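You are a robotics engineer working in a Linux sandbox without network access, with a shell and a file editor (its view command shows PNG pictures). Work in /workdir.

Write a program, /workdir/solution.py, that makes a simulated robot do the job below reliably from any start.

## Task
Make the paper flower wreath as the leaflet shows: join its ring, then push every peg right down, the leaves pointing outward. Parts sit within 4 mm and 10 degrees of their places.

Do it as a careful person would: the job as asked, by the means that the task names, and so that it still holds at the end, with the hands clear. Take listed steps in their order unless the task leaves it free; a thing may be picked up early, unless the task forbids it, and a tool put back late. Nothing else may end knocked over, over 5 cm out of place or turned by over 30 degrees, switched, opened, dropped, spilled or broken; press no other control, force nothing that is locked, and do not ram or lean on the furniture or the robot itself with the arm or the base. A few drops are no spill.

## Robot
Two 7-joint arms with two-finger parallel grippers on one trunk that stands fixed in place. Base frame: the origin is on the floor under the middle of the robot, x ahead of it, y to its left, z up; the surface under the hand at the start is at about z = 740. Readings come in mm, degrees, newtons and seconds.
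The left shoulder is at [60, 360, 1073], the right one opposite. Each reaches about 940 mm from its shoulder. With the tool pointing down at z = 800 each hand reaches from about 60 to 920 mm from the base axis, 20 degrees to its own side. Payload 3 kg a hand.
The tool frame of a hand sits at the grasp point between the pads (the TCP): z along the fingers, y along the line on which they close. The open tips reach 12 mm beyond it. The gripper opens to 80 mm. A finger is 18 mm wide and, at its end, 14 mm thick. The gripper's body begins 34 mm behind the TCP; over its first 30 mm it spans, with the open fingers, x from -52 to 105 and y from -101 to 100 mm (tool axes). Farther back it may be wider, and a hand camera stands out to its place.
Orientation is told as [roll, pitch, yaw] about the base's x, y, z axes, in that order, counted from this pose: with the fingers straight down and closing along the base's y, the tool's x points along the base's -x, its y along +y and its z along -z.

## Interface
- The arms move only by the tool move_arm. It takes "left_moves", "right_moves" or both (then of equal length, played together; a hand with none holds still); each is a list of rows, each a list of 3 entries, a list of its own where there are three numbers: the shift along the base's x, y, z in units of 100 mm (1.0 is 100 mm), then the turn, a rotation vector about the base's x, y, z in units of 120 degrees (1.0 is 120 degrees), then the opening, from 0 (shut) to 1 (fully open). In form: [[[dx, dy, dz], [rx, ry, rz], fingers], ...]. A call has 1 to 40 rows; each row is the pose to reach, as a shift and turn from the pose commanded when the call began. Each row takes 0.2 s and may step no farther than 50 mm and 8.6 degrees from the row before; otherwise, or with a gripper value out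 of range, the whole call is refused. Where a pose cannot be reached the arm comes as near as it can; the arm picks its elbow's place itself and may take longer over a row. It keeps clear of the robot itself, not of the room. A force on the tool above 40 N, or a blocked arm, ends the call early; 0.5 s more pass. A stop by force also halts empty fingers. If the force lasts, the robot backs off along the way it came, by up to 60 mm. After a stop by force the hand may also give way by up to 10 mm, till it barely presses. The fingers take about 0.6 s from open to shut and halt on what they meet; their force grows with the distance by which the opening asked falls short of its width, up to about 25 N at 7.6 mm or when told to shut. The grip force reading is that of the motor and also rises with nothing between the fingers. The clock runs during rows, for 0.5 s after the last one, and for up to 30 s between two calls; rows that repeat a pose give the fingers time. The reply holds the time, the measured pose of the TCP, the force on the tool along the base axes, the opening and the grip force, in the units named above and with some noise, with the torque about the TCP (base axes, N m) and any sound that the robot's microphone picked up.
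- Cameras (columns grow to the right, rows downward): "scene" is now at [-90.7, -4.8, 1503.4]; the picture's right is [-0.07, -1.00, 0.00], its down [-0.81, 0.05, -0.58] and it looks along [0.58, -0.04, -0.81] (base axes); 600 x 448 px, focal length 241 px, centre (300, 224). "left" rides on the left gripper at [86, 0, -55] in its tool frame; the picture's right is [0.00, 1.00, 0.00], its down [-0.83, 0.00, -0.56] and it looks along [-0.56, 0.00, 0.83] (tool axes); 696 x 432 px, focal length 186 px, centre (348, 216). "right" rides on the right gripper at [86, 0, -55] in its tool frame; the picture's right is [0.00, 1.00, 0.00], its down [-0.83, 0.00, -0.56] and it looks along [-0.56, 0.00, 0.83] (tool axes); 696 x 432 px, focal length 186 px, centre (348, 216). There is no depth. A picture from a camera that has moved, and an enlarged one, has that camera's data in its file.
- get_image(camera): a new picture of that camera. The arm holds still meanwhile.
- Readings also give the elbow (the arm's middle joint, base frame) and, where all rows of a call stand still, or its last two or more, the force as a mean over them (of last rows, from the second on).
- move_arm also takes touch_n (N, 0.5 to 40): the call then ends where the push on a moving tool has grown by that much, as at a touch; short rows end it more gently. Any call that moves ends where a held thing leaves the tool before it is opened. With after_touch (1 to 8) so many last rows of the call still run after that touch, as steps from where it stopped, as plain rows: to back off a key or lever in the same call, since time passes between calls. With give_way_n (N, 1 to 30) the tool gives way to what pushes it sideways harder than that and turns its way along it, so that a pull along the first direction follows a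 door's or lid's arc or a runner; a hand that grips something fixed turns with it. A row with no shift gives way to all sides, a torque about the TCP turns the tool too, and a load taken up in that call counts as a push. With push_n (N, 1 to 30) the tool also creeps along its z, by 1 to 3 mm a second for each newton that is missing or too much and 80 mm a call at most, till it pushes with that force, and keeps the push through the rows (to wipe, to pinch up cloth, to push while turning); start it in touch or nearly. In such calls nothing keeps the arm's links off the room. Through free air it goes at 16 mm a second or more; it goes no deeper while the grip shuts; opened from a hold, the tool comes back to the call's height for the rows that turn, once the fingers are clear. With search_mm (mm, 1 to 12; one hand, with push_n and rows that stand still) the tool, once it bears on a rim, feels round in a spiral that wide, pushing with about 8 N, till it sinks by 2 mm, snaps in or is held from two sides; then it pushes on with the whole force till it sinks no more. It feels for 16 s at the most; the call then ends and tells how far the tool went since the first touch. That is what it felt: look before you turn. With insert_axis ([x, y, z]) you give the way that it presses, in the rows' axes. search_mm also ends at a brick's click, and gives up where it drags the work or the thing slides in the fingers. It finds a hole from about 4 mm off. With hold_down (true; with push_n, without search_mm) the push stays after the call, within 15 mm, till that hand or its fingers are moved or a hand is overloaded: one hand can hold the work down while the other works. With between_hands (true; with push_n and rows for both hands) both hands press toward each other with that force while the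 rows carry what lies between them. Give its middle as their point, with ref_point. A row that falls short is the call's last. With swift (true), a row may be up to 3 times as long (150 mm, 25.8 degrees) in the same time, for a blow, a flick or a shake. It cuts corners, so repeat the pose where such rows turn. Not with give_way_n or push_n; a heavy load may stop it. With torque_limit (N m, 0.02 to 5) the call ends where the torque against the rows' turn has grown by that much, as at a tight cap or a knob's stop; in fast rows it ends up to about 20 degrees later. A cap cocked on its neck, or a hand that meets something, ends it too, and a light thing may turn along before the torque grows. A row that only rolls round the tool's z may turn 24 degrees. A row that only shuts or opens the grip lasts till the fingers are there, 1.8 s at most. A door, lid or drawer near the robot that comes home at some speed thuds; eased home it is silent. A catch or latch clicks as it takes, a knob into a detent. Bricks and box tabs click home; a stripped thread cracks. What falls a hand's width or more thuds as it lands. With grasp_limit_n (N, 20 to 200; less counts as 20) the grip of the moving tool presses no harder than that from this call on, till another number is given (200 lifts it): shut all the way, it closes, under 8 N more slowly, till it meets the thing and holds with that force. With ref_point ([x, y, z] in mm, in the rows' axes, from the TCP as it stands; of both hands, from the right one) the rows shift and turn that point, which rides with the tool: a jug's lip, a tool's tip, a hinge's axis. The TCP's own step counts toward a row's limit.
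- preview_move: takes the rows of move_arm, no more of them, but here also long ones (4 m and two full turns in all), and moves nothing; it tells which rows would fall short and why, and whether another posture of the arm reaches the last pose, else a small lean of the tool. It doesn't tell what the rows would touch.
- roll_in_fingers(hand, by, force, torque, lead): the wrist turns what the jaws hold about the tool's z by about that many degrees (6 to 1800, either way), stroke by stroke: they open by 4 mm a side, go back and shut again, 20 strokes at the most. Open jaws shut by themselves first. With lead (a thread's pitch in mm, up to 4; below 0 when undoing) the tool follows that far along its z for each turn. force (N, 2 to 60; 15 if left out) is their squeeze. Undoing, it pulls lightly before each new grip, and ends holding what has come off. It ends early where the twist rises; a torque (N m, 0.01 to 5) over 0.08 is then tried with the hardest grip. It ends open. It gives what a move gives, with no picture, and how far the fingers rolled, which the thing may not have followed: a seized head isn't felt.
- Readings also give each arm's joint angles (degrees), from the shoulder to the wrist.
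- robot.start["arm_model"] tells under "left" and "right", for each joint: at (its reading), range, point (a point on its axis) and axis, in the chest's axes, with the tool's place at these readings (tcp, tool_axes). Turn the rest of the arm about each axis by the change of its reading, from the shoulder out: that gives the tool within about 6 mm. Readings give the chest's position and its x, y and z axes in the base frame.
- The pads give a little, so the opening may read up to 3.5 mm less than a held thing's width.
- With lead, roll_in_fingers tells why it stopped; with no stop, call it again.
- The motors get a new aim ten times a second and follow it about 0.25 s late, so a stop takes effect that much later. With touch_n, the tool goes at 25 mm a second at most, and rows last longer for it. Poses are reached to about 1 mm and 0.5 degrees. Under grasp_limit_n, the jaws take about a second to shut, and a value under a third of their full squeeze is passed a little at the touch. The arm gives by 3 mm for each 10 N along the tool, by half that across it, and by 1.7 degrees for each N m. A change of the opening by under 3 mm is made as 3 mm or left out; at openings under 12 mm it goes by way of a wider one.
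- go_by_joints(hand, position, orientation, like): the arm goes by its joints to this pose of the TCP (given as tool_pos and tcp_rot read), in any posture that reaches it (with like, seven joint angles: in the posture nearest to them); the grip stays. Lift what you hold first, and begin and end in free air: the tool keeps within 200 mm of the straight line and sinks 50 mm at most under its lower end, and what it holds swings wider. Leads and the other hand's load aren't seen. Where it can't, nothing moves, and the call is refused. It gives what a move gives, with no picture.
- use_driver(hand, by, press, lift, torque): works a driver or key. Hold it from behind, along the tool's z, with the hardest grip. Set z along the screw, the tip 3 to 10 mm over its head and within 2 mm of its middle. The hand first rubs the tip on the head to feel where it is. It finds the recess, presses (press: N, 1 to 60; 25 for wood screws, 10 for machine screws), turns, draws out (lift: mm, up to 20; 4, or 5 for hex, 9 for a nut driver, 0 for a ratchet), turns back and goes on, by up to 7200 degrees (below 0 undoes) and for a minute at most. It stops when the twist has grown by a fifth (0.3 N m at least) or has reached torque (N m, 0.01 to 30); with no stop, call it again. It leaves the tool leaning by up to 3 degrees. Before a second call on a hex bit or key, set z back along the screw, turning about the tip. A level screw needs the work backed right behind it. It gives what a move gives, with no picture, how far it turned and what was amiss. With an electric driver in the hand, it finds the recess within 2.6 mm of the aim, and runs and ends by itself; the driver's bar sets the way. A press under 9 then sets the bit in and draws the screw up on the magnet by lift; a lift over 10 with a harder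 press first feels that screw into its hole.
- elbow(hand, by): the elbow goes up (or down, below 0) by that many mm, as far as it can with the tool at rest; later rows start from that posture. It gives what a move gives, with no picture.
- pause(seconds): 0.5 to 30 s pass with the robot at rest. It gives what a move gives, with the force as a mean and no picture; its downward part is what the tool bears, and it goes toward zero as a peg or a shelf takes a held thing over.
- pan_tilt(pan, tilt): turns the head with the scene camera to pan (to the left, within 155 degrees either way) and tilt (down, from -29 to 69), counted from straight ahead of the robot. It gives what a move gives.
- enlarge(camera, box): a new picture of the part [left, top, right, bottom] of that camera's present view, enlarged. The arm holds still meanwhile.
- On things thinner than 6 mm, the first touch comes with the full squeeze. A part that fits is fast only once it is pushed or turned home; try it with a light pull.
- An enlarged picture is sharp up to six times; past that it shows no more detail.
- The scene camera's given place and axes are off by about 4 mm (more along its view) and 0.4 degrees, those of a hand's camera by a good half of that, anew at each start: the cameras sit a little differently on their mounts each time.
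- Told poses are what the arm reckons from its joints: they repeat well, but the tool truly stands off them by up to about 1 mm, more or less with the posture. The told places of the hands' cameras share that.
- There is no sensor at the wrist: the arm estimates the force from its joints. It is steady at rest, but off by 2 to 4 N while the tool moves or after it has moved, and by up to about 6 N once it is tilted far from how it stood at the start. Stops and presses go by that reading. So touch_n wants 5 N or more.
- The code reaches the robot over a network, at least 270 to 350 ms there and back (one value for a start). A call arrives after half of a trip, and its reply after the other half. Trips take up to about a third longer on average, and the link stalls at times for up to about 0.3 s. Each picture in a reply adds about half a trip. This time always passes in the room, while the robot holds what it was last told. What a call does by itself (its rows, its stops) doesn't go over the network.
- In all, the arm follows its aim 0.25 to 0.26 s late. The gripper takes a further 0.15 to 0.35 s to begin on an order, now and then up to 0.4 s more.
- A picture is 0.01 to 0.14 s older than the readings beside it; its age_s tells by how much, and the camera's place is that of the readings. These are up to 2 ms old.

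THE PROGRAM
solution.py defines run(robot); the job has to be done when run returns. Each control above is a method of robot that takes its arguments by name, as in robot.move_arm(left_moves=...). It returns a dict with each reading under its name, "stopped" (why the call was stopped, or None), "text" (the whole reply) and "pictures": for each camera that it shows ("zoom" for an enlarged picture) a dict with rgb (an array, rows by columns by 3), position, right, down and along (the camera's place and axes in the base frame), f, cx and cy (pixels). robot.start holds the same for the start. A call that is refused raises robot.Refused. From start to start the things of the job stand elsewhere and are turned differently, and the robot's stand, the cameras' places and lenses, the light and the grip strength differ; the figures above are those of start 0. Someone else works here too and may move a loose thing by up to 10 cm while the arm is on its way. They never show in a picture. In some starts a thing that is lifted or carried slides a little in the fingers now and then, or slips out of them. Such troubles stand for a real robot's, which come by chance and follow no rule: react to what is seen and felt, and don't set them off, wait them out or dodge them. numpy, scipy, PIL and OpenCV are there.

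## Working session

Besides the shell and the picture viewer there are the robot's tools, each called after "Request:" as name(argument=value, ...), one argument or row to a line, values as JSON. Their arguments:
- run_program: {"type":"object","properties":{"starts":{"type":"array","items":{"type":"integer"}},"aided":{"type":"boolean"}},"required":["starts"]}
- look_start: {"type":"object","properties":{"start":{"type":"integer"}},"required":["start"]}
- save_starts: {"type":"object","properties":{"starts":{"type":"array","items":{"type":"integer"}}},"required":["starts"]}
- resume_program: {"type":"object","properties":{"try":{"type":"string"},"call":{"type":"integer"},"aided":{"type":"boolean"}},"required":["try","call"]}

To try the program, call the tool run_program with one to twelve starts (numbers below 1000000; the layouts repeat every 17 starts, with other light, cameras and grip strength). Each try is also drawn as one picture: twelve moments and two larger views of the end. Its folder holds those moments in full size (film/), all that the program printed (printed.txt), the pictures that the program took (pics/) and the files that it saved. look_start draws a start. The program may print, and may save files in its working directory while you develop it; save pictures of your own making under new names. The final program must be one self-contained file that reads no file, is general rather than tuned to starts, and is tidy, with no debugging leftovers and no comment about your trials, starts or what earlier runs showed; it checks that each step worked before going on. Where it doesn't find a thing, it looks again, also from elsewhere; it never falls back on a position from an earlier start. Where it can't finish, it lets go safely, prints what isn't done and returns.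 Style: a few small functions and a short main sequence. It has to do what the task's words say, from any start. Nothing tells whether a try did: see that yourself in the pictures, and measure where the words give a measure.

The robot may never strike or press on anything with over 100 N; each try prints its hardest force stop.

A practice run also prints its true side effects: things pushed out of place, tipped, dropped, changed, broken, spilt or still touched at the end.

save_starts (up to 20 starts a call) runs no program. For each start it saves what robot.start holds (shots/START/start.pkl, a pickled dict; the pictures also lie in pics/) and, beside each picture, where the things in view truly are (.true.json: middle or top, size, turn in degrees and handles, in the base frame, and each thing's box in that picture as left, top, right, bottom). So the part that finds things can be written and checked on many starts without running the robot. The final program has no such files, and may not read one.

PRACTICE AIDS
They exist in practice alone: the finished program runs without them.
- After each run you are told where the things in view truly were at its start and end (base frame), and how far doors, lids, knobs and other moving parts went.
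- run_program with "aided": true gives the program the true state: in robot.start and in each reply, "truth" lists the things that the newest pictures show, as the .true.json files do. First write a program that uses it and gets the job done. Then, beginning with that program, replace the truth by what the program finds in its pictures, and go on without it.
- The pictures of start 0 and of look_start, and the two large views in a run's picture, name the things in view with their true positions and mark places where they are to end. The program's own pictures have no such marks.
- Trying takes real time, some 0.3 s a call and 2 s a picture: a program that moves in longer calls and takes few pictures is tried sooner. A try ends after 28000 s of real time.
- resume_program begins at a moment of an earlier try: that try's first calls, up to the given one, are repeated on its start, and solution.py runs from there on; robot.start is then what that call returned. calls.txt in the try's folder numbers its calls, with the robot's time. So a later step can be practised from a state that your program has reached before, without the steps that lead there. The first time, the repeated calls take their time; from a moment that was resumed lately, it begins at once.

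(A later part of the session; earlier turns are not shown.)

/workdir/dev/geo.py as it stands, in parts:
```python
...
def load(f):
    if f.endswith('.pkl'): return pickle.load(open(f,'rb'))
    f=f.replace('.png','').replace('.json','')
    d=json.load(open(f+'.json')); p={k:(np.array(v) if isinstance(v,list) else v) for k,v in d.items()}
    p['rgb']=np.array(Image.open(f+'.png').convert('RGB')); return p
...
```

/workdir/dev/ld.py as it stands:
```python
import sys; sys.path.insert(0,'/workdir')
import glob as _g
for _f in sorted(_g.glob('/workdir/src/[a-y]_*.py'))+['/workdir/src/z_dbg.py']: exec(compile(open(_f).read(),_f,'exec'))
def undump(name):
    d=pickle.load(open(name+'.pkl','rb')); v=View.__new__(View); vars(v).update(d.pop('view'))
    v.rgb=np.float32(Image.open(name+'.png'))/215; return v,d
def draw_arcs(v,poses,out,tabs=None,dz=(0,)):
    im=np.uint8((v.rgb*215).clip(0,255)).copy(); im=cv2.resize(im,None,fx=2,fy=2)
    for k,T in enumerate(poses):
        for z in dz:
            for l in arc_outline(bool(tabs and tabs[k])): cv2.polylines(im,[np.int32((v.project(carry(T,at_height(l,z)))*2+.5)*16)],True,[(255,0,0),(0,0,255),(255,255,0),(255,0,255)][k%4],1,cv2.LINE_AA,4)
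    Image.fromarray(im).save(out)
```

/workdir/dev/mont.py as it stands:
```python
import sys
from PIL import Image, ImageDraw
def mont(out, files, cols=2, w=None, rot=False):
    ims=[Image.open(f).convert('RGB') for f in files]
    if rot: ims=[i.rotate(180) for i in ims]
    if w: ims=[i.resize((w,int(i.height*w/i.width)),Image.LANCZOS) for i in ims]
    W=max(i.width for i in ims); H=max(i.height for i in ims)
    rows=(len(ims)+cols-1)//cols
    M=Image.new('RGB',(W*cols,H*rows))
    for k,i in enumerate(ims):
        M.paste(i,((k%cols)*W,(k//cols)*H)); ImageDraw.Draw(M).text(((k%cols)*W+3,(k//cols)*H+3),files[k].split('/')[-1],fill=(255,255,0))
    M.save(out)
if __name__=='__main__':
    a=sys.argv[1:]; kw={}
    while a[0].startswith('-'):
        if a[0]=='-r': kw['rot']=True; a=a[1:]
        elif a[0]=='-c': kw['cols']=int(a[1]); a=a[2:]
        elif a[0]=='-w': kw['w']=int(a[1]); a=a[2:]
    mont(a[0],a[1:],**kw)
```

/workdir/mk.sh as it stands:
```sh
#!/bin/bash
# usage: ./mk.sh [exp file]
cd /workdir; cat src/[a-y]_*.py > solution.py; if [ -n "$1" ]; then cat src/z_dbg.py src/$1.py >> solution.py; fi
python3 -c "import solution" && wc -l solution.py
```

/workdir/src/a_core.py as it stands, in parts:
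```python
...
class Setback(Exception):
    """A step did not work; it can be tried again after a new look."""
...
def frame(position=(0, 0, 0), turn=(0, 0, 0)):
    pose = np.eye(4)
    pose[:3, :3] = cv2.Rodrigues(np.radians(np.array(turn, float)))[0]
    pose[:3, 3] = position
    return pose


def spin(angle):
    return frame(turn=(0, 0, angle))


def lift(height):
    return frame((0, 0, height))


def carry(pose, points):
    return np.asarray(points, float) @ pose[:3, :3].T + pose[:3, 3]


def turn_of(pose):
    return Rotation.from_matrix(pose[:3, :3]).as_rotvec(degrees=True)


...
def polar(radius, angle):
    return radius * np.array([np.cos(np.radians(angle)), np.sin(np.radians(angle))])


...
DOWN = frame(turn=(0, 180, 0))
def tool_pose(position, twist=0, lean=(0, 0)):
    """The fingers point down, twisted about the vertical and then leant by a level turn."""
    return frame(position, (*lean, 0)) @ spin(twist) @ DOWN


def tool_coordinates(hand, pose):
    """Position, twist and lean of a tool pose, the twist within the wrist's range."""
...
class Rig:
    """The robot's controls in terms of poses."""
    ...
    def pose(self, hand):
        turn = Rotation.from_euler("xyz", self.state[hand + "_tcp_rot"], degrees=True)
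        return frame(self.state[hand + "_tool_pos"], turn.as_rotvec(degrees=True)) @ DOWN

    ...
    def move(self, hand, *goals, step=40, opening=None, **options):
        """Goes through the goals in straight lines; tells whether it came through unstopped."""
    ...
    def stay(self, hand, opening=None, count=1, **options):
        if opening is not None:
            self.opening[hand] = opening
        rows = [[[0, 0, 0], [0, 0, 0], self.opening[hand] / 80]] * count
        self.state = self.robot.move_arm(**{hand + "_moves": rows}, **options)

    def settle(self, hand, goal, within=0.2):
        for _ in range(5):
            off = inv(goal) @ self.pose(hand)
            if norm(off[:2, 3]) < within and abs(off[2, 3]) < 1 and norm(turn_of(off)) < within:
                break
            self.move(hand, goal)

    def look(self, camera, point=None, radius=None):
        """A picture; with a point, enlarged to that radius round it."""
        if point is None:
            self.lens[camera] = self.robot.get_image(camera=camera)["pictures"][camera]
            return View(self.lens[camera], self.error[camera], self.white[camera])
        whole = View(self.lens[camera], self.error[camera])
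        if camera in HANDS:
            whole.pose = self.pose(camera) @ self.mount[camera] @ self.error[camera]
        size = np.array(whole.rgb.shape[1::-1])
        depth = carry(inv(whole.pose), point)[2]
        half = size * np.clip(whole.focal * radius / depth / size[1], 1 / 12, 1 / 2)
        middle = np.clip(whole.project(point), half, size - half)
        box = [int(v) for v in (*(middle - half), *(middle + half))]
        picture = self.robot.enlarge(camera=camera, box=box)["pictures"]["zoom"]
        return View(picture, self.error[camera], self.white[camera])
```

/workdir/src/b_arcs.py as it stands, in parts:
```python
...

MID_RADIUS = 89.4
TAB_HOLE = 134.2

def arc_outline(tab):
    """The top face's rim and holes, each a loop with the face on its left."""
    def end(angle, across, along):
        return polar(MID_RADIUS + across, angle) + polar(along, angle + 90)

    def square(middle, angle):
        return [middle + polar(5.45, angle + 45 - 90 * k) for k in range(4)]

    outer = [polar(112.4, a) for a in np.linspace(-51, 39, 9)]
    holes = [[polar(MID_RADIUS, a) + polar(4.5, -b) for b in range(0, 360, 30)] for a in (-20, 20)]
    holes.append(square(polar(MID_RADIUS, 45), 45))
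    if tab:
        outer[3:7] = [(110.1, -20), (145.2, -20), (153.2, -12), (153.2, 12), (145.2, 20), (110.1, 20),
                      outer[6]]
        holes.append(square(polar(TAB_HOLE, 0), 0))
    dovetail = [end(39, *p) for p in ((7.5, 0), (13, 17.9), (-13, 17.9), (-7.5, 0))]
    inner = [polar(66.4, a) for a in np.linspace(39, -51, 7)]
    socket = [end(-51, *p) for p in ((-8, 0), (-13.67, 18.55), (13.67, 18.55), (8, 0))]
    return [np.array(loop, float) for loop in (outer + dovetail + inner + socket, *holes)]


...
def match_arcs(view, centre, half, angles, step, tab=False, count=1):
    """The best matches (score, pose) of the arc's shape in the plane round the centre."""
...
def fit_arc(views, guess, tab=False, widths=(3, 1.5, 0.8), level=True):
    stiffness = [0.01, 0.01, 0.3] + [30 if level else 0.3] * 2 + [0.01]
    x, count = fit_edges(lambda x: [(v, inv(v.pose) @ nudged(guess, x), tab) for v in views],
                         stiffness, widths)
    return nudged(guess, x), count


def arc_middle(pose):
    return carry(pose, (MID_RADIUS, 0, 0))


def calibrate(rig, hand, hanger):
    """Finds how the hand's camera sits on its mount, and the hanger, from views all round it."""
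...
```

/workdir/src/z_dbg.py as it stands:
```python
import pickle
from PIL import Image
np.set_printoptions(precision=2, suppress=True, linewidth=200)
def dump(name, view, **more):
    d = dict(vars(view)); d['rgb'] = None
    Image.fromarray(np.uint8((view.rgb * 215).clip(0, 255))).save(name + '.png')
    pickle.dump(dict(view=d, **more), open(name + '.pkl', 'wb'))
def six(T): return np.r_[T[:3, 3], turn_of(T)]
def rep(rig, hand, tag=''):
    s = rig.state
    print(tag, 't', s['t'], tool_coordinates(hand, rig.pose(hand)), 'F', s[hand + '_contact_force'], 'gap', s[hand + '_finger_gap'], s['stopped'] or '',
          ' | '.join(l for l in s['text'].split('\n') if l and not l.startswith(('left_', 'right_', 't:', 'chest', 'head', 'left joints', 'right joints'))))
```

Request:
run_program(
  starts=[0],
)

```text
start 0: the program ran to its end; ended at 123 s after 63 calls; force stops 0; side effects: none; picture: runs/010_start0/film.png
truly, at the start (base frame, mm): wreath arc middle [325.0, -320.0, 758.0], turned -90.0 degrees; wreath arc middle [400.0, -320.0, 758.0], turned -90.0 degrees; wreath arc middle [475.0, -320.0, 758.0], turned -90.0 degrees; leaf sprig middle [571.0, 356.0, 764.0], turned 101.0 degrees; leaf sprig middle [660.0, 307.0, 749.0], turned 176.0 degrees; leaf sprig middle [621.0, -183.0, 754.0], turned -25.0 degrees; leaf sprig middle [580.0, -438.0, 754.0], turned -175.0 degrees; paper zinnia middle [325.0, 340.0, 772.0], turned -90.0 degrees; paper marigold middle [325.0, 262.0, 772.0], turned -90.0 degrees; paper zinnia middle [403.0, 340.0, 772.0], turned -90.0 degrees; paper marigold middle [325.0, 184.0, 772.0], turned -90.0 degrees; paper zinnia middle [403.0, 184.0, 772.0], turned -90.0 degrees; paper marigold middle [403.0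, 262.0, 772.0], turned -90.0 degrees; paper zinnia middle [481.0, 262.0, 772.0], turned -90.0 degrees; paper marigold middle [300.0, 71.0, 771.0], turned -49.0 degrees; ribbon bow middle [487.0, 381.0, 766.0], turned -107.0 degrees
truly, at the end (base frame, mm): wreath arc middle [460.0, 47.0, 758.0], turned -4.0 degrees; wreath arc middle [372.0, -20.0, 758.0], turned 85.0 degrees; wreath arc middle [437.0, -108.0, 769.0], turned 175.0 degrees; leaf sprig middle [571.0, 356.0, 764.0], turned 101.0 degrees; leaf sprig middle [660.0, 307.0, 749.0], turned 176.0 degrees; leaf sprig middle [621.0, -183.0, 754.0], turned -25.0 degrees; leaf sprig middle [580.0, -438.0, 754.0], turned -175.0 degrees; paper zinnia middle [325.0, 340.0, 772.0], turned -90.0 degrees; paper marigold middle [325.0, 262.0, 772.0], turned -90.0 degrees; paper zinnia middle [403.0, 340.0, 772.0], turned -90.0 degrees; paper marigold middle [325.0, 184.0, 772.0], turned -90.0 degrees; paper zinnia middle [403.0, 184.0, 772.0], turned -90.0 degrees; paper marigold middle [403.0, 262.0, 772.0], turned -90.0 degrees; paper zinnia middle [481.0, 262.0, 772.0], turned -90.0 degrees; paper marigold middle [300.0, 71.0, 771.0], turned -49.0 degrees; ribbon bow middle [487.0, 381.0, 766.0], turned -107.0 degrees
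ol went since the first touch: [0.5, -1.4, -18.1] | stopped in row 10 (right hand): it sank and bears again, or is held from two sides; the commanded pose is now the measured one
after 163 163 [-0.88  1.24 -0.15 -0.   -0.   -1.4 ] [-0.14  1.42 -0.38  0.   -0.   -0.35]
arc 0.91741276 195 [ 324.06 -315.32  768.07    0.      0.      0.17]
grip t 57.7 [ 392.   -373.7   766.7    45.9     0.07   -0.21] F [-0.8, -0.4, 1.3] gap 47.0  
over t 64.5 [387.1   7.3 796.4 224.4  -0.    0. ] F [-0.5, 0.6, 0.6] gap 47.0  
held 103 [ 0.41 -1.03 -0.16  0.08  0.11  0.13] mate 54 [-0.25  0.75  0.08  0.    0.   -0.19]
goal [387.34  36.64 766.95 223.83   0.02   0.4 ]
26 t 66.3 [387.    37.1  793.4  224.1   -0.21   0.36] F [-2.8, -1.0, 1.3] gap 47.0  
23 t 67.3 [388.2   36.7  789.5  223.7   -0.13   0.29] F [-1.7, -0.4, 1.8] gap 47.0  
21 t 68.3 [386.7   36.2  788.5  223.6   -0.13   0.29] F [-1.3, -0.2, 1.7] gap 47.0  
19.5 t 69.4 [387.1   36.8  786.   224.1    0.43   0.28] F [-1.0, -0.3, 1.7] gap 47.0  
search t 88.8 [387.8  34.8 765.3 223.1   0.5   0.2] F [-0.2, -0.6, 9.5] gap 46.2  the right tool went since the first touch: [0.7, -2.8, -1.2]
after 151 73 [-6.77 -1.56  0.57 -0.    0.   84.78] [-2.59  1.99 -1.17  0.    0.    0.06]
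arc 0.9221423 194 [ 398.9  -315.28  768.1     0.      0.      0.17]
grip t 104.0 [ 487.1  -324.7   767.1    84.2     0.2    -0.02] F [-1.5, 1.5, 1.5] gap 46.6  
over t 107.8 [ 462.4  -119.8   796.9   -10.5     0.2    -0.04] F [-2.2, -0.4, -0.8] gap 46.6  
held 183 [ 0.79  1.36 -0.41  0.14  0.22 -0.47] mate 51 [0.02 0.6  0.23 0.   0.   0.02]
goal [ 431.45 -117.28  767.74  -10.47   -0.24    0.04]
26 t 109.5 [ 430.9  -118.5   793.6   -11.     -0.31   -0.04] F [-3.2, -1.5, 0.8] gap 46.6  
23 t 110.5 [ 432.4  -116.3   791.    -10.4    -0.31   -0.04] F [-3.0, -0.7, 0.4] gap 46.6  
21 t 111.5 [ 431.1  -118.    788.9   -10.4    -0.32    0.47] F [-1.4, 0.2, 1.5] gap 46.6  
19.5 t 112.5 [ 431.   -117.4   786.6   -10.5    -0.31   -0.04] F [-1.0, -0.5, 1.6] gap 46.6  
search t 118.5 [ 430.2  -119.6   777.2   -11.07    2.18   -1.85] F [-2.5, 1.0, 2.2] gap 46.6 stopped in row 10 (right hand): it sank and bears again, or is held from two sides; the commanded pose is now the measured one the right tool went since the first touch: [-1.0, -2.4, -7.8] | stopped in row 10 (right hand): it sank and bears again, or is held from two sides; the commanded pose is now the measured one
after 37 144 [ -7.59  -6.     0.14  -0.     0.   175.15] [ 1.16  2.03  0.34  0.   -0.    2.43]
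```

```bash
cd /workdir/runs/010_start0; head -11 printed.txt | cut -c1-260; python3 ../../dev/mont.py -c 3 -w 560 /tmp/a.png hover1.png in1.png after1.png above2.png in2.png after2.png above3.png in3.png after3.png
```

```text
cal 848 [456.07 -25.32 768.31  -0.     0.07   0.17] [ 0.36  0.38 -3.1   0.    0.01 -0.03]
arc 0.9186202 194 [ 249.09 -315.3   768.13    0.      0.      0.18]
grip t 28.4 [ 317.1  -373.7   766.7    46.2    -0.14   -0.  ] F [-1.0, 0.9, 0.0] gap 47.0  
over t 32.9 [484.3   42.8  797.7  136.1    0.07  -0.07] F [-1.9, -1.2, 0.2] gap 47.0  
held 124 [ 0.4  -1.45 -0.45  0.12  0.03  0.32] mate 54 [ 0.05  0.53 -0.15 -0.   -0.   -0.12]
goal [513.33  42.69 767.25 135.76   0.03  -0.19]
26 t 34.7 [512.7   42.9  793.7  135.7   -0.14  -0.14] F [-2.5, -0.5, -0.3] gap 47.0  
23 t 35.7 [514.1   42.4  789.5  135.6   -0.14  -0.14] F [-2.1, -0.8, 0.5] gap 47.0  
21 t 36.7 [513.2   42.2  788.7  136.1    0.29  -0.14] F [-1.3, -1.5, 0.0] gap 47.0  
19.5 t 37.8 [513.4   43.   787.   135.7    0.36  -0.21] F [-1.0, -1.7, -0.1] gap 47.0  
search t 45.3 [513.9   42.3  765.9  136.51   1.23   1.73] F [-2.4, 0.5, 2.0] gap 46.2 stopped in row 10 (right hand): it sank and bears again, or is held from two sides; the commanded pose is now the measured one the right tool went since the first touch: [0.5
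```

View /tmp/a.png

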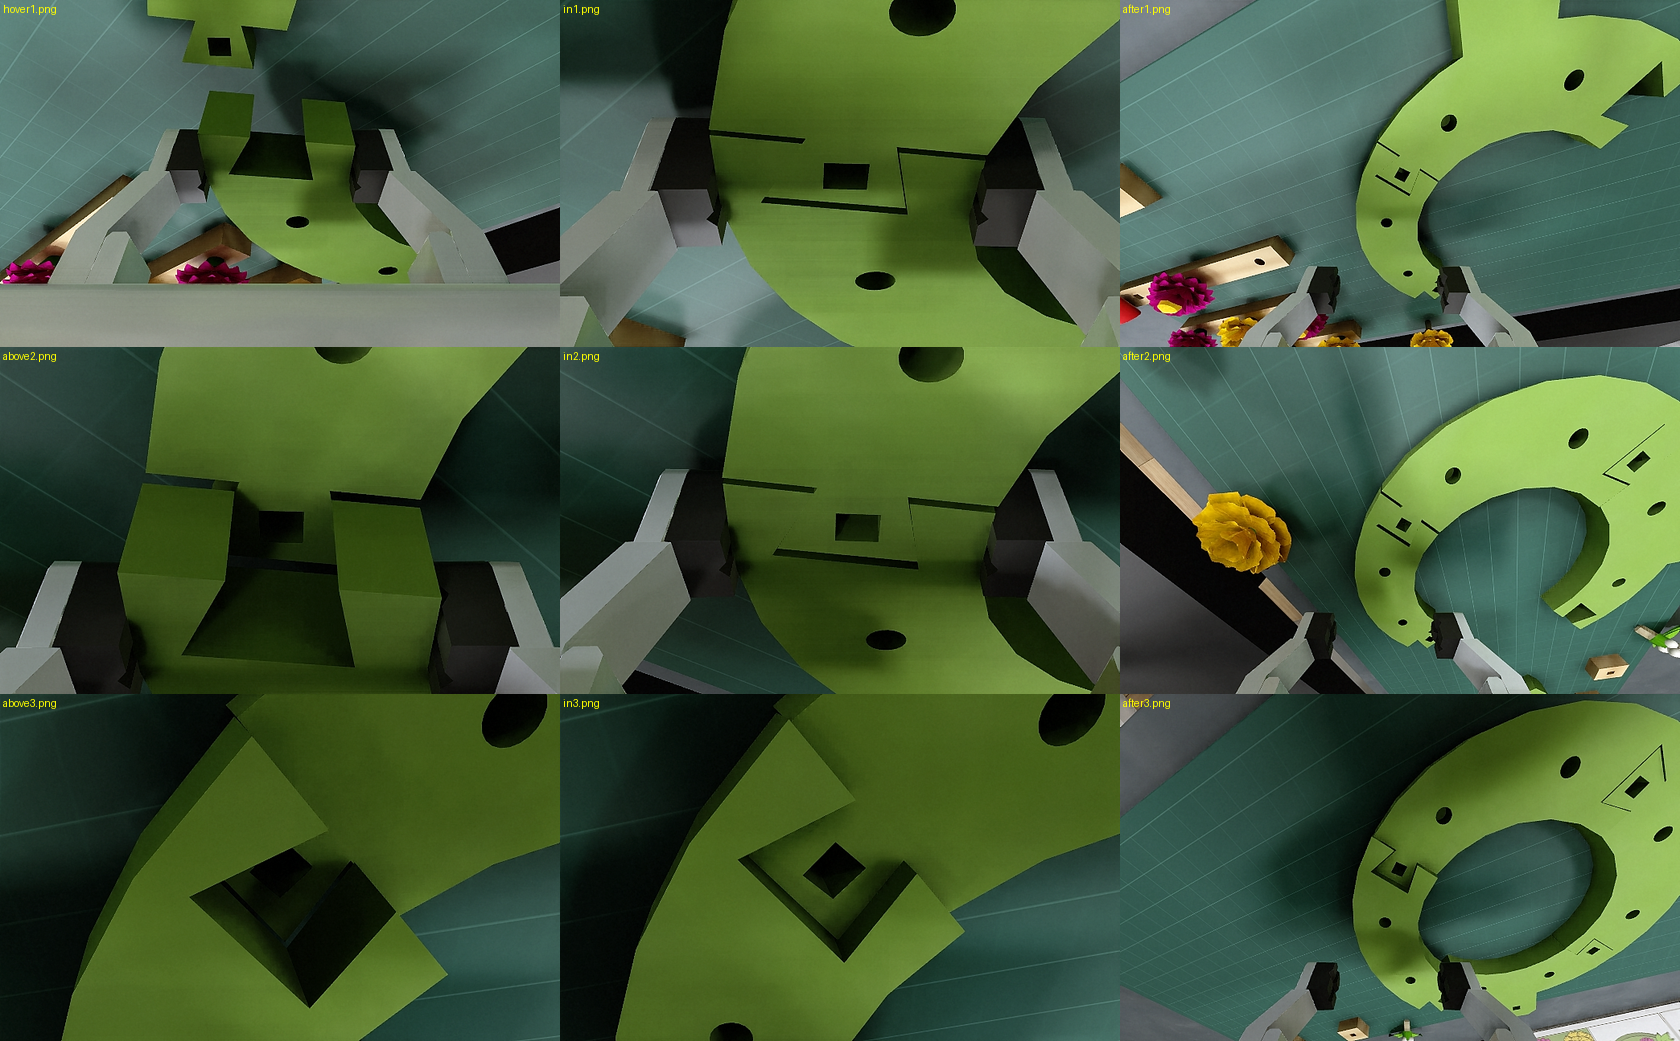

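```bash
cd /workdir
cat > src/exp2.py <<'E'
def run(robot):
    rig = Rig(robot); h = 'right'
    rig.move('left', tool_pose((380, 360, 1220)))
    def err(goal):
        P = rig.pose(h); p = (65, 0, 0)
        return np.r_[carry(P, p) - carry(goal, p), turn_of(P @ inv(goal))].round(1)
    def play(goal, offs, gain=1.0, **kw):
        now = rig.pose(h); d = (goal - now)[:3, 3] * gain; r = turn_of(goal @ inv(now)) * gain
        rows = [[list((d + o[:3]) / 100), list((r + o[3:]) / 120), 1] for o in np.array(offs, float)]
        rig.state = robot.move_arm(right_moves=rows, **kw)
    Z = [0] * 6
    loop = [[4, 4, 10, 1.5, 1.5, 1.5]] * 2 + [[0, 0, 10, 0, 0, 0]] * 2 + [[0, 0, z, 0, 0, 0] for z in (6, 3, 0)]
    for pos, tw in (((465, 63, 850), 174), ((447, -114, 850), -6)):
        goal = tool_pose(pos, tw)
        rig.move(h, lift(30) @ frame((20, 0, 0)) @ goal, goal); print('start', err(goal))
        s = ''
        for k in range(4): play(goal, loop); s += str(err(goal))
        print('loop', s); s = ''
        for k in (1, 2, 3):
            rig.state = robot.move_arm(right_moves=[[[0, 0, -0.01], [0, 0, 0], 1]]); s += str(err(lift(-k) @ goal))
        print(' down', s); s = ''
        rig.move(h, lift(30) @ frame((20, 0, 0)) @ goal, goal)
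        for k in range(4):
            dith = [np.array([1, 1, 1, .6, .6, .6]) * a * sg for a in (1.5, 1, .7, .5, .3) for sg in (1, -1)] + [Z]
            play(goal, dith); s += str(err(goal))
        print('dither', s); s = ''
        for k in (1, 2, 3):
            rig.state = robot.move_arm(right_moves=[[[0, 0, -0.01], [0, 0, 0], 1]]); s += str(err(lift(-k) @ goal))
        print(' down', s); s = ''
        rig.move(h, lift(30) @ frame((20, 0, 0)) @ goal, goal)
        for k in range(4): play(goal, [Z], 0.5); s += str(err(goal))
        print('half', s); s = ''
        for k in range(3): rig.state = robot.pause(seconds=1); s += str(err(goal))
        print('pause', s)
E
./mk.sh exp2
```

```text
390 solution.py
```

Request:
run_program(
  starts=[0],
)

```text
start 0: the program ran to its end; ended at 95 s after 51 calls; force stops 0; side effects: none; picture: runs/011_start0/film.png
truly, at the start (base frame, mm): wreath arc middle [325.0, -320.0, 758.0], turned -90.0 degrees; wreath arc middle [400.0, -320.0, 758.0], turned -90.0 degrees; wreath arc middle [475.0, -320.0, 758.0], turned -90.0 degrees; leaf sprig middle [571.0, 356.0, 764.0], turned 101.0 degrees; leaf sprig middle [660.0, 307.0, 749.0], turned 176.0 degrees; leaf sprig middle [621.0, -183.0, 754.0], turned -25.0 degrees; leaf sprig middle [580.0, -438.0, 754.0], turned -175.0 degrees; paper zinnia middle [325.0, 340.0, 772.0], turned -90.0 degrees; paper marigold middle [325.0, 262.0, 772.0], turned -90.0 degrees; paper zinnia middle [403.0, 340.0, 772.0], turned -90.0 degrees; paper marigold middle [325.0, 184.0, 772.0], turned -90.0 degrees; paper zinnia middle [403.0, 184.0, 772.0], turned -90.0 degrees; paper marigold middle [403.0, 262.0, 772.0], turned -90.0 degrees; paper zinnia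 middle [481.0, 262.0, 772.0], turned -90.0 degrees; paper marigold middle [300.0, 71.0, 771.0], turned -49.0 degrees; ribbon bow middle [487.0, 381.0, 766.0], turned -107.0 degrees
truly, at the end (base frame, mm): wreath arc middle [325.0, -320.0, 758.0], turned -90.0 degrees; wreath arc middle [400.0, -320.0, 758.0], turned -90.0 degrees; wreath arc middle [475.0, -320.0, 758.0], turned -90.0 degrees; leaf sprig middle [571.0, 356.0, 764.0], turned 101.0 degrees; leaf sprig middle [660.0, 307.0, 749.0], turned 176.0 degrees; leaf sprig middle [621.0, -183.0, 754.0], turned -25.0 degrees; leaf sprig middle [580.0, -438.0, 754.0], turned -175.0 degrees; paper zinnia middle [325.0, 340.0, 772.0], turned -90.0 degrees; paper marigold middle [325.0, 262.0, 772.0], turned -90.0 degrees; paper zinnia middle [403.0, 340.0, 772.0], turned -90.0 degrees; paper marigold middle [325.0, 184.0, 772.0], turned -90.0 degrees; paper zinnia middle [403.0, 184.0, 772.0], turned -90.0 degrees; paper marigold middle [403.0, 262.0, 772.0], turned -90.0 degrees; paper zinnia middle [481.0, 262.0, 772.0], turned -90.0 degrees; paper marigold middle [300.0, 71.0, 771.0], turned -49.0 degrees; ribbon bow middle [487.0, 381.0, 766.0], turned -107.0 degrees
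start [ 0.6 -1.3  0.   0.3 -0.3 -0.4]
loop [-0.1  0.9 -0.4  0.2  0.2  0.2][-0.3  0.   0.5 -0.   0.  -0. ][ 0.5 -0.1 -0.4 -0.3  0.2  0. ][-0.2 -0.5  0.4  0.1 -0.2 -0.4]
 down [-0.3 -0.5  0.1 -0.  -0.2 -0.4][-0.5 -0.5 -0.2 -0.  -0.2 -0.4][-0.4 -0.8 -0.1 -0.  -0.2 -0.4]
dither [ 0.  -0.4  0.1 -0.   0.  -0. ][ 0.   0.5 -0.  -0.1  0.1  0.2][ 0.2 -0.5 -0.1  0.1 -0.1 -0.1][ 0.1  0.5 -0.2 -0.2  0.1  0.1]
 down [ 0.1  0.5 -0.  -0.2  0.1  0.1][ 0.1  0.4  0.1 -0.2  0.1  0.1][-0.1  0.3 -0.1 -0.2  0.1  0.1]
half [-0.1  0.6 -1.   0.3  0.1  0.2][ 0.  -0.5  0.4 -0.2  0.1  0.2][ 0.1  0.6  0.1 -0.2  0.1  0.2][-0.2 -0.1 -0.8  0.3  0.1 -0.3]
pause [-0.1 -0.1 -0.8  0.3  0.1 -0.3][-0.1 -0.  -0.8  0.3  0.1 -0.3][-0.1 -0.  -0.8  0.3  0.1 -0.3]
start [-0.1 -0.6  0.3  0.3  0.2 -0. ]
loop [ 0.3  0.3  0.  -0.2  0.  -0. ][-0.2  0.4  0.   0.1  0.1 -0. ][-0.2  0.1 -0.1  0.   0.1 -0.1][ 0.3 -0.7  0.1 -0.1 -0.3 -0. ]
 down [ 0.1 -0.5  0.1 -0.1 -0.3 -0. ][ 0.  -0.6 -0.  -0.1 -0.3 -0. ][ 0.1 -0.6  0.2 -0.1 -0.3 -0. ]
dither [-0.1  0.9 -1.1 -0.  -0.3 -0. ][-0.4 -0.4  0.3  0.1  0.3  0.3][ 0.   0.1 -0.3 -0.3 -0.3 -0.2][ 0.7 -0.1  0.   0.1  0.1 -0.1]
 down [ 0.6  0.   0.   0.1  0.1 -0.1][ 0.5  0.  -0.1  0.1  0.1 -0.1][ 0.6  0.   0.1  0.1  0.1 -0.1]
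half [-0.9  0.4  0.1  0.2  0.1 -0.1][-0.4 -0.1 -0.1 -0.2  0.1  0.2][-0.2 -0.3  0.1 -0.2  0.   0.2][-0.2 -0.3  0.1 -0.2  0.   0.2]
pause [-0.2 -0.3  0.1 -0.2  0.   0.2][-0.2 -0.3  0.1 -0.2  0.   0.2][-0.2 -0.2  0.1 -0.2  0.   0.2]
```

```bash
cd /workdir; cat > src/exp2.py <<'E'
def run(robot):
    rig = Rig(robot); h = 'right'
    rig.move('left', tool_pose((380, 360, 1220)))
    def err(goal):
        P = rig.pose(h); p = (60, 20, 0)
        return carry(P, p) - carry(goal, p)
    def shift(d, **kw):
        rig.state = robot.move_arm(right_moves=[[list(np.array(d) / 100), [0, 0, 0], 1]], **kw)
    for pos, tw in (((465, 63, 850), 174), ((647, -114, 850), -6)):
        for gain in (1, .6, 1, .6):
            goal = tool_pose(np.array(pos) + np.random.randn(3) * 5, tw)
            rig.move(h, lift(30) @ frame((20, 0, 0)) @ goal, goal); s = f'g{gain} '
            for k in range(8):
                e = err(goal); s += f'{e[0]:.1f},{e[1]:.1f} '
                shift(-gain * e)
            e = err(goal); s += f'{e[0]:.1f},{e[1]:.1f} | '
            for k in range(3): shift((0, 0, -1.5)); d = err(goal) - e; s += f'{d[0]:.1f},{d[1]:.1f},{d[2]:.1f} '
            print(s)
E
./mk.sh exp2
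```

```text
374 solution.py
```

Request:
run_program(
  starts=[0],
)

```text
start 0: the program ran to its end; ended at 118 s after 99 calls; force stops 0; side effects: none; picture: runs/012_start0/film.png
truly, at the start (base frame, mm): wreath arc middle [325.0, -320.0, 758.0], turned -90.0 degrees; wreath arc middle [400.0, -320.0, 758.0], turned -90.0 degrees; wreath arc middle [475.0, -320.0, 758.0], turned -90.0 degrees; leaf sprig middle [571.0, 356.0, 764.0], turned 101.0 degrees; leaf sprig middle [660.0, 307.0, 749.0], turned 176.0 degrees; leaf sprig middle [621.0, -183.0, 754.0], turned -25.0 degrees; leaf sprig middle [580.0, -438.0, 754.0], turned -175.0 degrees; paper zinnia middle [325.0, 340.0, 772.0], turned -90.0 degrees; paper marigold middle [325.0, 262.0, 772.0], turned -90.0 degrees; paper zinnia middle [403.0, 340.0, 772.0], turned -90.0 degrees; paper marigold middle [325.0, 184.0, 772.0], turned -90.0 degrees; paper zinnia middle [403.0, 184.0, 772.0], turned -90.0 degrees; paper marigold middle [403.0, 262.0, 772.0], turned -90.0 degrees; paper zinnia middle [481.0, 262.0, 772.0], turned -90.0 degrees; paper marigold middle [300.0, 71.0, 771.0], turned -49.0 degrees; ribbon bow middle [487.0, 381.0, 766.0], turned -107.0 degrees
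truly, at the end (base frame, mm): wreath arc middle [325.0, -320.0, 758.0], turned -90.0 degrees; wreath arc middle [400.0, -320.0, 758.0], turned -90.0 degrees; wreath arc middle [475.0, -320.0, 758.0], turned -90.0 degrees; leaf sprig middle [571.0, 356.0, 764.0], turned 101.0 degrees; leaf sprig middle [660.0, 307.0, 749.0], turned 176.0 degrees; leaf sprig middle [621.0, -183.0, 754.0], turned -25.0 degrees; leaf sprig middle [580.0, -438.0, 754.0], turned -175.0 degrees; paper zinnia middle [325.0, 340.0, 772.0], turned -90.0 degrees; paper marigold middle [325.0, 262.0, 772.0], turned -90.0 degrees; paper zinnia middle [403.0, 340.0, 772.0], turned -90.0 degrees; paper marigold middle [325.0, 184.0, 772.0], turned -90.0 degrees; paper zinnia middle [403.0, 184.0, 772.0], turned -90.0 degrees; paper marigold middle [403.0, 262.0, 772.0], turned -90.0 degrees; paper zinnia middle [481.0, 262.0, 772.0], turned -90.0 degrees; paper marigold middle [300.0, 71.0, 771.0], turned -49.0 degrees; ribbon bow middle [487.0, 381.0, 766.0], turned -107.0 degrees
g1 0.6,-0.6 -0.3,0.7 -0.2,-0.4 -0.2,-0.3 -0.3,0.7 0.6,-0.5 -0.7,0.7 0.6,-0.7 -0.6,-0.5 | 0.5,0.7,-1.4 0.3,0.4,-2.7 0.5,0.6,-4.0 
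g0.6 -0.3,-0.1 -0.2,-0.5 0.4,0.1 0.5,0.1 0.5,0.1 -0.7,0.1 -0.6,0.1 0.4,0.2 0.3,0.2 | 0.0,0.1,-0.9 0.1,-0.1,-2.4 0.3,-0.1,-4.0 
g1 0.1,0.4 -0.3,-0.7 -0.4,0.7 -0.2,-0.5 0.6,0.6 -0.3,-0.5 -0.4,-0.5 1.1,0.8 -0.2,-0.7 | -0.0,0.4,-1.7 0.2,0.3,-2.5 -0.0,0.2,-4.2 
g0.6 -0.7,0.4 -0.6,0.4 0.4,-0.7 0.6,0.8 -0.3,-0.3 -0.3,-0.3 -0.3,-0.3 0.6,0.3 0.6,0.3 | -0.2,-0.1,-1.1 -0.1,0.1,-1.8 0.0,0.1,-4.6 
g1 0.3,-0.2 0.1,0.0 -0.0,-0.4 0.2,1.1 -0.9,-0.2 0.3,-0.2 0.2,-0.2 0.2,-0.4 0.2,0.9 | -0.1,-0.1,-1.7 -0.2,0.0,-2.8 -0.1,-0.1,-5.2 
g0.6 -0.8,-0.6 0.2,-0.5 0.2,-0.4 0.3,0.6 -0.2,0.1 -0.2,0.2 -0.2,0.2 -0.2,0.1 -0.3,0.1 | -0.1,0.2,-1.6 0.2,0.1,-3.6 0.0,-1.2,-5.1 
g1 0.4,0.7 0.4,-0.2 -0.6,0.5 0.3,-0.4 0.3,-0.3 -0.6,0.6 0.3,-0.3 0.4,-0.3 -0.7,0.7 | 0.2,0.0,-2.4 0.0,-0.1,-3.4 0.1,0.2,-4.7 
g0.6 1.2,-0.8 -0.1,0.5 -0.3,0.4 -0.4,-0.7 -0.3,0.2 -0.3,0.1 0.0,-0.7 0.3,-0.3 0.3,-0.3 | 0.3,0.6,-1.3 0.1,0.6,-3.0 0.2,0.6,-5.1
```

```bash
cd /workdir
python3 - <<'E'
import re
s=open('/workdir/src/b_arcs.py').read()
s=s.replace('''MID_RADIUS = 89.4
TAB_HOLE = 134.2''','''MID_RADIUS = 89.65
TAB_HOLE = 134.6''')
s=s.replace("polar(112.4, a)","polar(112.65, a)").replace("polar(66.4, a)","polar(66.65, a)")
s=s.replace('''[(110.1, -20), (145.2, -20), (153.2, -12), (153.2, 12), (145.2, 20), (110.1, 20),
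                      outer[6]]''','''[(110.35, -20), (145.6, -20), (153.6, -12), (153.6, 12), (145.6, 20), (110.35, 20)]''')
s=s.replace("((7.5, 0), (13, 17.9), (-13, 17.9), (-7.5, 0))","((7.55, 0), (13.05, 17.95), (-13.05, 17.95), (-7.55, 0))").replace("(-13.67, 18.55), (13.67, 18.55)","(-13.7, 18.6), (13.7, 18.6)")
open('/workdir/src/b_arcs.py','w').write(s)
s=open('/workdir/src/a_core.py').read()
a=s.index('    def settle('); b=s.index('    def look(')
s=s[:a]+'''    def settle(self, hand, goal, point, within):
        """Nudges the tool till a point that it carries stands where the goal puts it."""
        self.move(hand, goal)
        for _ in range(8):
            now = self.pose(hand)
            miss = carry(goal, point) - carry(now, point)
            if norm(miss[:2]) < within and abs(miss[2]) < 0.8:
                break
            self.move(hand, frame(0.6 * miss) @ now)

'''+s[b:]
open('/workdir/src/a_core.py','w').write(s)
E
python3 - <<'E'
exec(open('/workdir/dev/ld.py').read())
print(arc_outline(True)[0][:13]); print([np.linspace(-51,39,9)])
E
cat > src/exp1.py <<'E'
JOINT = spin(39) @ frame((MID_RADIUS, 9, 0))
NEXT = JOINT @ frame((0, 0.45, 0)) @ inv(JOINT) @ spin(90)
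def peck(rig, h, held, mate, tab, forward, pitch, tag):
    end = spin(-90) @ JOINT if forward else JOINT
    link = NEXT if forward else inv(NEXT)
    s = ''
    for attempt in range(14):
        v = rig.look(h, (mate @ link @ end)[:3, 3], 55)
        w = (3, 1.5, .7) if attempt == 0 else (1.5, .7)
        arc, n = fit_arc([v], rig.pose(h) @ held, widths=w, level=False); mate, n2 = fit_arc([v], mate, tab, widths=w if attempt == 0 else (.8, .5))
        held = inv(rig.pose(h)) @ arc; off = six(inv(mate @ link @ end) @ arc @ end)
        dump(f'{tag}_{attempt}', v, arc=arc, mate=mate)
        print(tag, attempt, n, n2, s, 'now', off, 'pitch', six(held @ DOWN)[4].round(1), rig.state[h + '_contact_force'][2])
        if attempt and off[2] < 16.8: return held, mate
        goal = lift(19.5) @ mate @ link @ end @ frame(turn=(0, 0, 0)) @ spin(45 if forward else -45) @ frame(turn=(pitch, 0, 0)) @ spin(-45 if forward else 45) @ inv(end) @ inv(held)
        if attempt: rig.move(h, lift(4) @ rig.pose(h))
        t0 = rig.state['t']; rig.settle(h, goal, (held @ end)[:3, 3], 0.3)
        s = f"{rig.state['t'] - t0:.0f}s {six(inv(mate @ link @ end) @ rig.pose(h) @ held @ end)[:3]}"
        rig.move(h, lift(-4) @ rig.pose(h), step=2.1)
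    raise Setback()
def run(robot):
    rig = Rig(robot)
    rig.move('left', tool_pose((380, 360, 1220))); rig.move('right', tool_pose((380, -330, 1220)))
    rig.state = robot.pan_tilt(pan=0, tilt=50)
    rig.look('scene')
    v = rig.look('scene', (560, -100, 767), 300)
    sc, hanger = match_arcs(v, (640, 50, 767), (200, 200), range(-15, 16, 5), 2.5, True)[0]
    arcs = match_arcs(v, (500, -250, 767), (250, 150), range(-15, 16, 5), 2.5, False, 3)
    h = 'right'
    hanger, n = calibrate(rig, h, hanger); print('cal', n, six(hanger), six(rig.error[h]))
    arcs = sorted([a for s, a in arcs], key=lambda a: a[0, 3]); mate = hanger
    GR = spin(-6) @ tool_pose((MID_RADIUS, 0, -1), 90)
    for k in (1, 2, 3):
        arc = arcs[k - 1]
        rig.move(h, lift(60) @ arc @ GR, opening=56)
        v = rig.look(h, arc_middle(arc), 90)
        sc, arc = match_arcs(v, np.r_[arc_middle(arc)[:2], hanger[2, 3]], 25, range(-15, 16, 3), 1.5)[0]
        arc, n = fit_arc([v], arc)
        rig.move(h, lift(25) @ arc @ GR, arc @ GR, step=15)
        rig.stay(h, 0, grasp_limit_n=200)
        held = inv(rig.pose(h)) @ arc
        rig.move(h, lift(45) @ rig.pose(h), lift(45) @ mate @ NEXT @ frame((0, 20, 0)) @ GR, lift(25) @ mate @ NEXT @ frame((0, 20, 0)) @ GR, step=30)
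        held, mate = peck(rig, h, held, mate, k == 1, True, 2.5 * (k == 3), f'a{k}')
        if k == 3:
            end = JOINT[:3, 3]; now = rig.pose(h); miss = carry(hanger @ inv(NEXT), end) - carry(now @ held, end); print('far miss', miss)
            rig.move(h, frame((*miss[:2], 0)) @ now); rig.move(h, lift(-4) @ rig.pose(h))
            arc = rig.pose(h) @ held
            rig.stay(h, 56); G2 = GR @ spin(180)
            rig.move(h, lift(50) @ rig.pose(h), lift(50) @ hanger @ inv(NEXT) @ G2)
            v = rig.look(h, arc_middle(arc), 90); arc, n = fit_arc([v], arc, level=False); hanger, n2 = fit_arc([v], hanger, True); dump('regrip', v, arc=arc, mate=hanger)
            print('regrip', n, n2, six(inv(hanger @ inv(NEXT) @ JOINT) @ arc @ JOINT))
            rig.move(h, arc @ G2, step=15); rig.stay(h, 0); held = inv(rig.pose(h)) @ arc
            held, hanger = peck(rig, h, held, hanger, True, False, -3, 'b'); goal = hanger @ inv(NEXT)
        else: goal = mate @ NEXT
        rig.move(h, lift(8) @ goal @ inv(held), lift(-2) @ goal @ inv(held), step=3, touch_n=12); rep(rig, h, 'down')
        rig.stay(h, 56); rig.move(h, lift(60) @ rig.pose(h))
        v = rig.look(h, arc_middle(goal), 110); dump(f'after{k}', v)
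        a, n = fit_arc([v], goal, level=False); print('after', n, six(inv(goal) @ a))
        mate = fit_arc([v], goal)[0]
        if k == 2:
            rig.move(h, lift(70) @ hanger @ spin(-6) @ GR); v = rig.look(h, arc_middle(hanger), 90); m, n = fit_arc([v], hanger, True); print('hanger', n, six(inv(hanger) @ m)); hanger = m
E
./mk.sh exp1
```

```text
[[ 70.89 -87.55]
 [ 86.61 -72.03]
 [ 99.   -53.75]
 [110.35 -20.  ]
 [145.6  -20.  ]
 [153.6  -12.  ]
 [153.6   12.  ]
 [145.6   20.  ]
 [110.35  20.  ]
 [ 99.69  52.45]
 [ 87.55  70.89]
 [ 75.54  61.17]
 [ 68.52  78.58]]
[array([-51.  , -39.75, -28.5 , -17.25,  -6.  ,   5.25,  16.5 ,  27.75,  39.  ])]
419 solution.py
```

Request:
run_program(
  starts=[0],
)

```text
start 0: the program crashed; ended at 206 s after 177 calls; force stops 0; side effects: wreath arc is still touched; picture: runs/013_start0/film.png
truly, at the start (base frame, mm): wreath arc middle [325.0, -320.0, 758.0], turned -90.0 degrees; wreath arc middle [400.0, -320.0, 758.0], turned -90.0 degrees; wreath arc middle [475.0, -320.0, 758.0], turned -90.0 degrees; leaf sprig middle [571.0, 356.0, 764.0], turned 101.0 degrees; leaf sprig middle [660.0, 307.0, 749.0], turned 176.0 degrees; leaf sprig middle [621.0, -183.0, 754.0], turned -25.0 degrees; leaf sprig middle [580.0, -438.0, 754.0], turned -175.0 degrees; paper zinnia middle [325.0, 340.0, 772.0], turned -90.0 degrees; paper marigold middle [325.0, 262.0, 772.0], turned -90.0 degrees; paper zinnia middle [403.0, 340.0, 772.0], turned -90.0 degrees; paper marigold middle [325.0, 184.0, 772.0], turned -90.0 degrees; paper zinnia middle [403.0, 184.0, 772.0], turned -90.0 degrees; paper marigold middle [403.0, 262.0, 772.0], turned -90.0 degrees; paper zinnia middle [481.0, 262.0,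 772.0], turned -90.0 degrees; paper marigold middle [300.0, 71.0, 771.0], turned -49.0 degrees; ribbon bow middle [487.0, 381.0, 766.0], turned -107.0 degrees
truly, at the end (base frame, mm): wreath arc middle [460.0, 54.0, 758.0], turned -1.0 degrees; wreath arc middle [376.0, -18.0, 775.0], turned 88.0 degrees; wreath arc middle [475.0, -319.0, 758.0], turned -90.0 degrees; leaf sprig middle [571.0, 356.0, 764.0], turned 101.0 degrees; leaf sprig middle [660.0, 307.0, 749.0], turned 176.0 degrees; leaf sprig middle [621.0, -183.0, 754.0], turned -25.0 degrees; leaf sprig middle [580.0, -438.0, 754.0], turned -175.0 degrees; paper zinnia middle [325.0, 340.0, 772.0], turned -90.0 degrees; paper marigold middle [325.0, 262.0, 772.0], turned -90.0 degrees; paper zinnia middle [403.0, 340.0, 772.0], turned -90.0 degrees; paper marigold middle [325.0, 184.0, 772.0], turned -90.0 degrees; paper zinnia middle [403.0, 184.0, 772.0], turned -90.0 degrees; paper marigold middle [403.0, 262.0, 772.0], turned -90.0 degrees; paper zinnia middle [481.0, 262.0, 772.0], turned -90.0 degrees; paper marigold middle [300.0, 71.0, 771.0], turned -49.0 degrees; ribbon bow middle [487.0, 381.0, 766.0], turned -107.0 degrees
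cal 811 [455.83 -25.35 768.23  -0.     0.07   0.2 ] [ 0.35  0.5  -3.43  0.04  0.01 -0.05]
a1 0 88 78  now [-15.43  12.74  24.75   0.15  -0.28  -0.1 ] pitch 0.0 0.6
a1 1 102 81 3s [-0.15 -0.22 19.54] now [-0.12  0.18 15.48 -0.25  0.03  0.4 ] pitch 0.0 -0.2
down t 39.8 [464.6   64.6  767.3  173.7   -0.19   0.12] F [-2.0, -0.5, 5.6] gap 46.2  
after 180 [ 0.51  0.01  0.13 -0.14  0.04 -0.23]
a2 0 81 47  now [-61.5   22.53  45.66  -0.23   0.5  -18.63] pitch 0.0 0.9
a2 1 96 67 8s [-0.05  0.26 19.91] now [ -0.07   0.15  18.26  -1.02   0.95 -15.5 ] pitch 0.6 4.9
a2 2 91 69 10s [ 0.21 -0.62 19.17] now [  0.56   0.24  18.41  -1.64   1.31 -12.04] pitch 1.2 5.4
a2 3 91 68 9s [ 0.21 -0.22 19.72] now [ 1.    0.53 18.46 -1.55  1.77 -9.48] pitch 1.6 4.1
a2 4 93 69 9s [-0.8  -0.36 19.87] now [-0.23 -0.7  18.54 -2.34  2.09 -7.37] pitch 2.2 5.7
a2 5 99 68 7s [-0.05 -0.1  19.61] now [ 0.14 -0.22 18.53 -2.64  1.61 -7.39] pitch 2.6 6.6
a2 6 94 68 2s [ 0.15 -0.13 20.17] now [ 0.17 -0.55 18.73 -2.61  1.76 -6.27] pitch 2.8 4.7
a2 7 95 69 7s [ 0.29 -0.08 19.63] now [ 0.37  0.18 18.5  -3.4   0.96 -5.63] pitch 3.9 4.9
a2 8 96 68 7s [-0.09 -0.01 19.45] now [ 0.11 -0.01 18.58 -3.43  1.04 -5.13] pitch 4.1 5.3
a2 9 99 69 7s [ 0.24  0.02 19.33] now [ 0.06  0.27 18.49 -3.46  0.91 -4.04] pitch 4.5 6.5
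a2 10 100 60 9s [-0.85 -0.12 18.75] now [-0.28 -0.92 18.26 -2.72  1.11 -2.47] pitch 5.1 3.9
a2 11 101 69 7s [-0.19  0.14 19.33] now [ 0.58  0.4  17.94 -2.76  1.38 -2.37] pitch 5.1 4.9
a2 12 103 68 5s [ 0.08  0.15 19.32] now [-0.14  0.34 17.7  -2.82  1.1  -2.39] pitch 5.3 2.5
a2 13 105 67 9s [-0.02  0.49 20.08] now [ 0.97 -0.07 17.96 -2.09  1.14 -1.91] pitch 5.3 3.9
Traceback (most recent call last):
  File "solution.py", line 401, in run
    held, mate = peck(rig, h, held, mate, k == 1, True, 2.5 * (k == 3), f'a{k}')
                 ~~~~^^^^^^^^^^^^^^^^^^^^^^^^^^^^^^^^^^^^^^^^^^^^^^^^^^^^^^^^^^^
  File "solution.py", line 378, in peck
    raise Setback()
<run_path>.Setback
```

```bash
cd /workdir; python3 - <<'E'
import pickle
s=pickle.load(open('shots/0/start.pkl','rb'))
m=s['arm_model']['right']
print(m if not isinstance(m,dict) else {k:v for k,v in m.items()})
E
sed -n 28,44p runs/013_start0/calls.txt | cut -c1-330
```

```text
{'at': [31.42, -15.36, 9.12, 134.87, 2.77, 60.33, 38.83], 'range': [[-164.0, 164.0], [-99.0, 99.0], [-164.0, 164.0], [6.0, 174.0], [-164.0, 164.0], [-33.0, 179.0], [-209.0, 119.0]], 'point': [[60.0, -360.0, 0.0], [60.0, -360.0, 0.0], [-11.4, -403.6, 304.7], [48.8, -351.5, 326.3], [337.9, -113.5, 207.8], [337.9, -113.5, 207.8], [406.4, -58.3, 100.8]], 'axis': [[0.0, 0.0, 1.0], [-0.5214, 0.8533, 0.0], [-0.226, -0.1381, 0.9643], [-0.6452, 0.7628, -0.042], [0.6767, 0.5451, -0.495], [-0.6273, 0.7788, 0.0], [0.0, 0.0, -1.0]], 'slides': [False, False, False, False, False, False, False], 'tcp': [406.4, -58.3, 0.8], 'tool_axes': [[-1.0, -0.0003, 0.0], [-0.0003, 1.0, 0.0], [0.0, 0.0, -1.0]]}
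28 47.3 s move_arm
29 47.7 s enlarge
30 49.7 s move_arm
31 51.9 s move_arm
32 56.7 s move_arm
33 58.2 s move_arm
34 58.5 s enlarge
35 59.9 s move_arm
36 60.9 s move_arm
37 61.9 s move_arm
38 63.0 s move_arm
39 64.0 s move_arm
40 65.0 s move_arm
41 66.1 s move_arm
42 67.3 s move_arm
43 67.6 s enlarge
44 69.0 s move_arm
```

```bash
cd /workdir; cat > src/exp2.py <<'E'
def run(robot):
    rig = Rig(robot); h = 'right'
    rig.move('left', tool_pose((380, 360, 1220)))
    def show(t):
        s = rig.state; print(t, s['t'], tool_coordinates(h, rig.pose(h)).round(), np.round(s['right_joint angles']), s['right_elbow'], ' | '.join(l for l in s['text'].split('\n') if l and not l.startswith(('left_', 'right_', 't:', 'chest', 'head', 'left joints', 'right joints')))[:200])
    for x in (367, 567):
        rig.move(h, tool_pose((x + 30, -320, 850), 84)); show('pile')
        rig.move(h, tool_pose((x, -16, 850), 180)); show('180')
        rig.state = robot.elbow(hand=h, by=-80); show('elbow')
        now = rig.pose(h)
        rig.state = robot.move_arm(right_moves=rig.rows(h, [tool_pose((x, -16, 850), a) for a in np.linspace(186, 264, 13)])); show('264')
        for z in (830, 820, 850): rig.state = robot.move_arm(right_moves=rig.rows(h, [frame((0, 0, z - rig.pose(h)[2, 3])) @ rig.pose(h)])); show(z)
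        rig.state = robot.move_arm(right_moves=rig.rows(h, [tool_pose((x, -16, 850), a) for a in np.linspace(tool_coordinates(h, rig.pose(h))[3] % 360, 180, 14)])); show('back')
    rig.move(h, tool_pose((400, -320, 850), 84)); show('pile')
E
./mk.sh exp2
```

```text
372 solution.py
```

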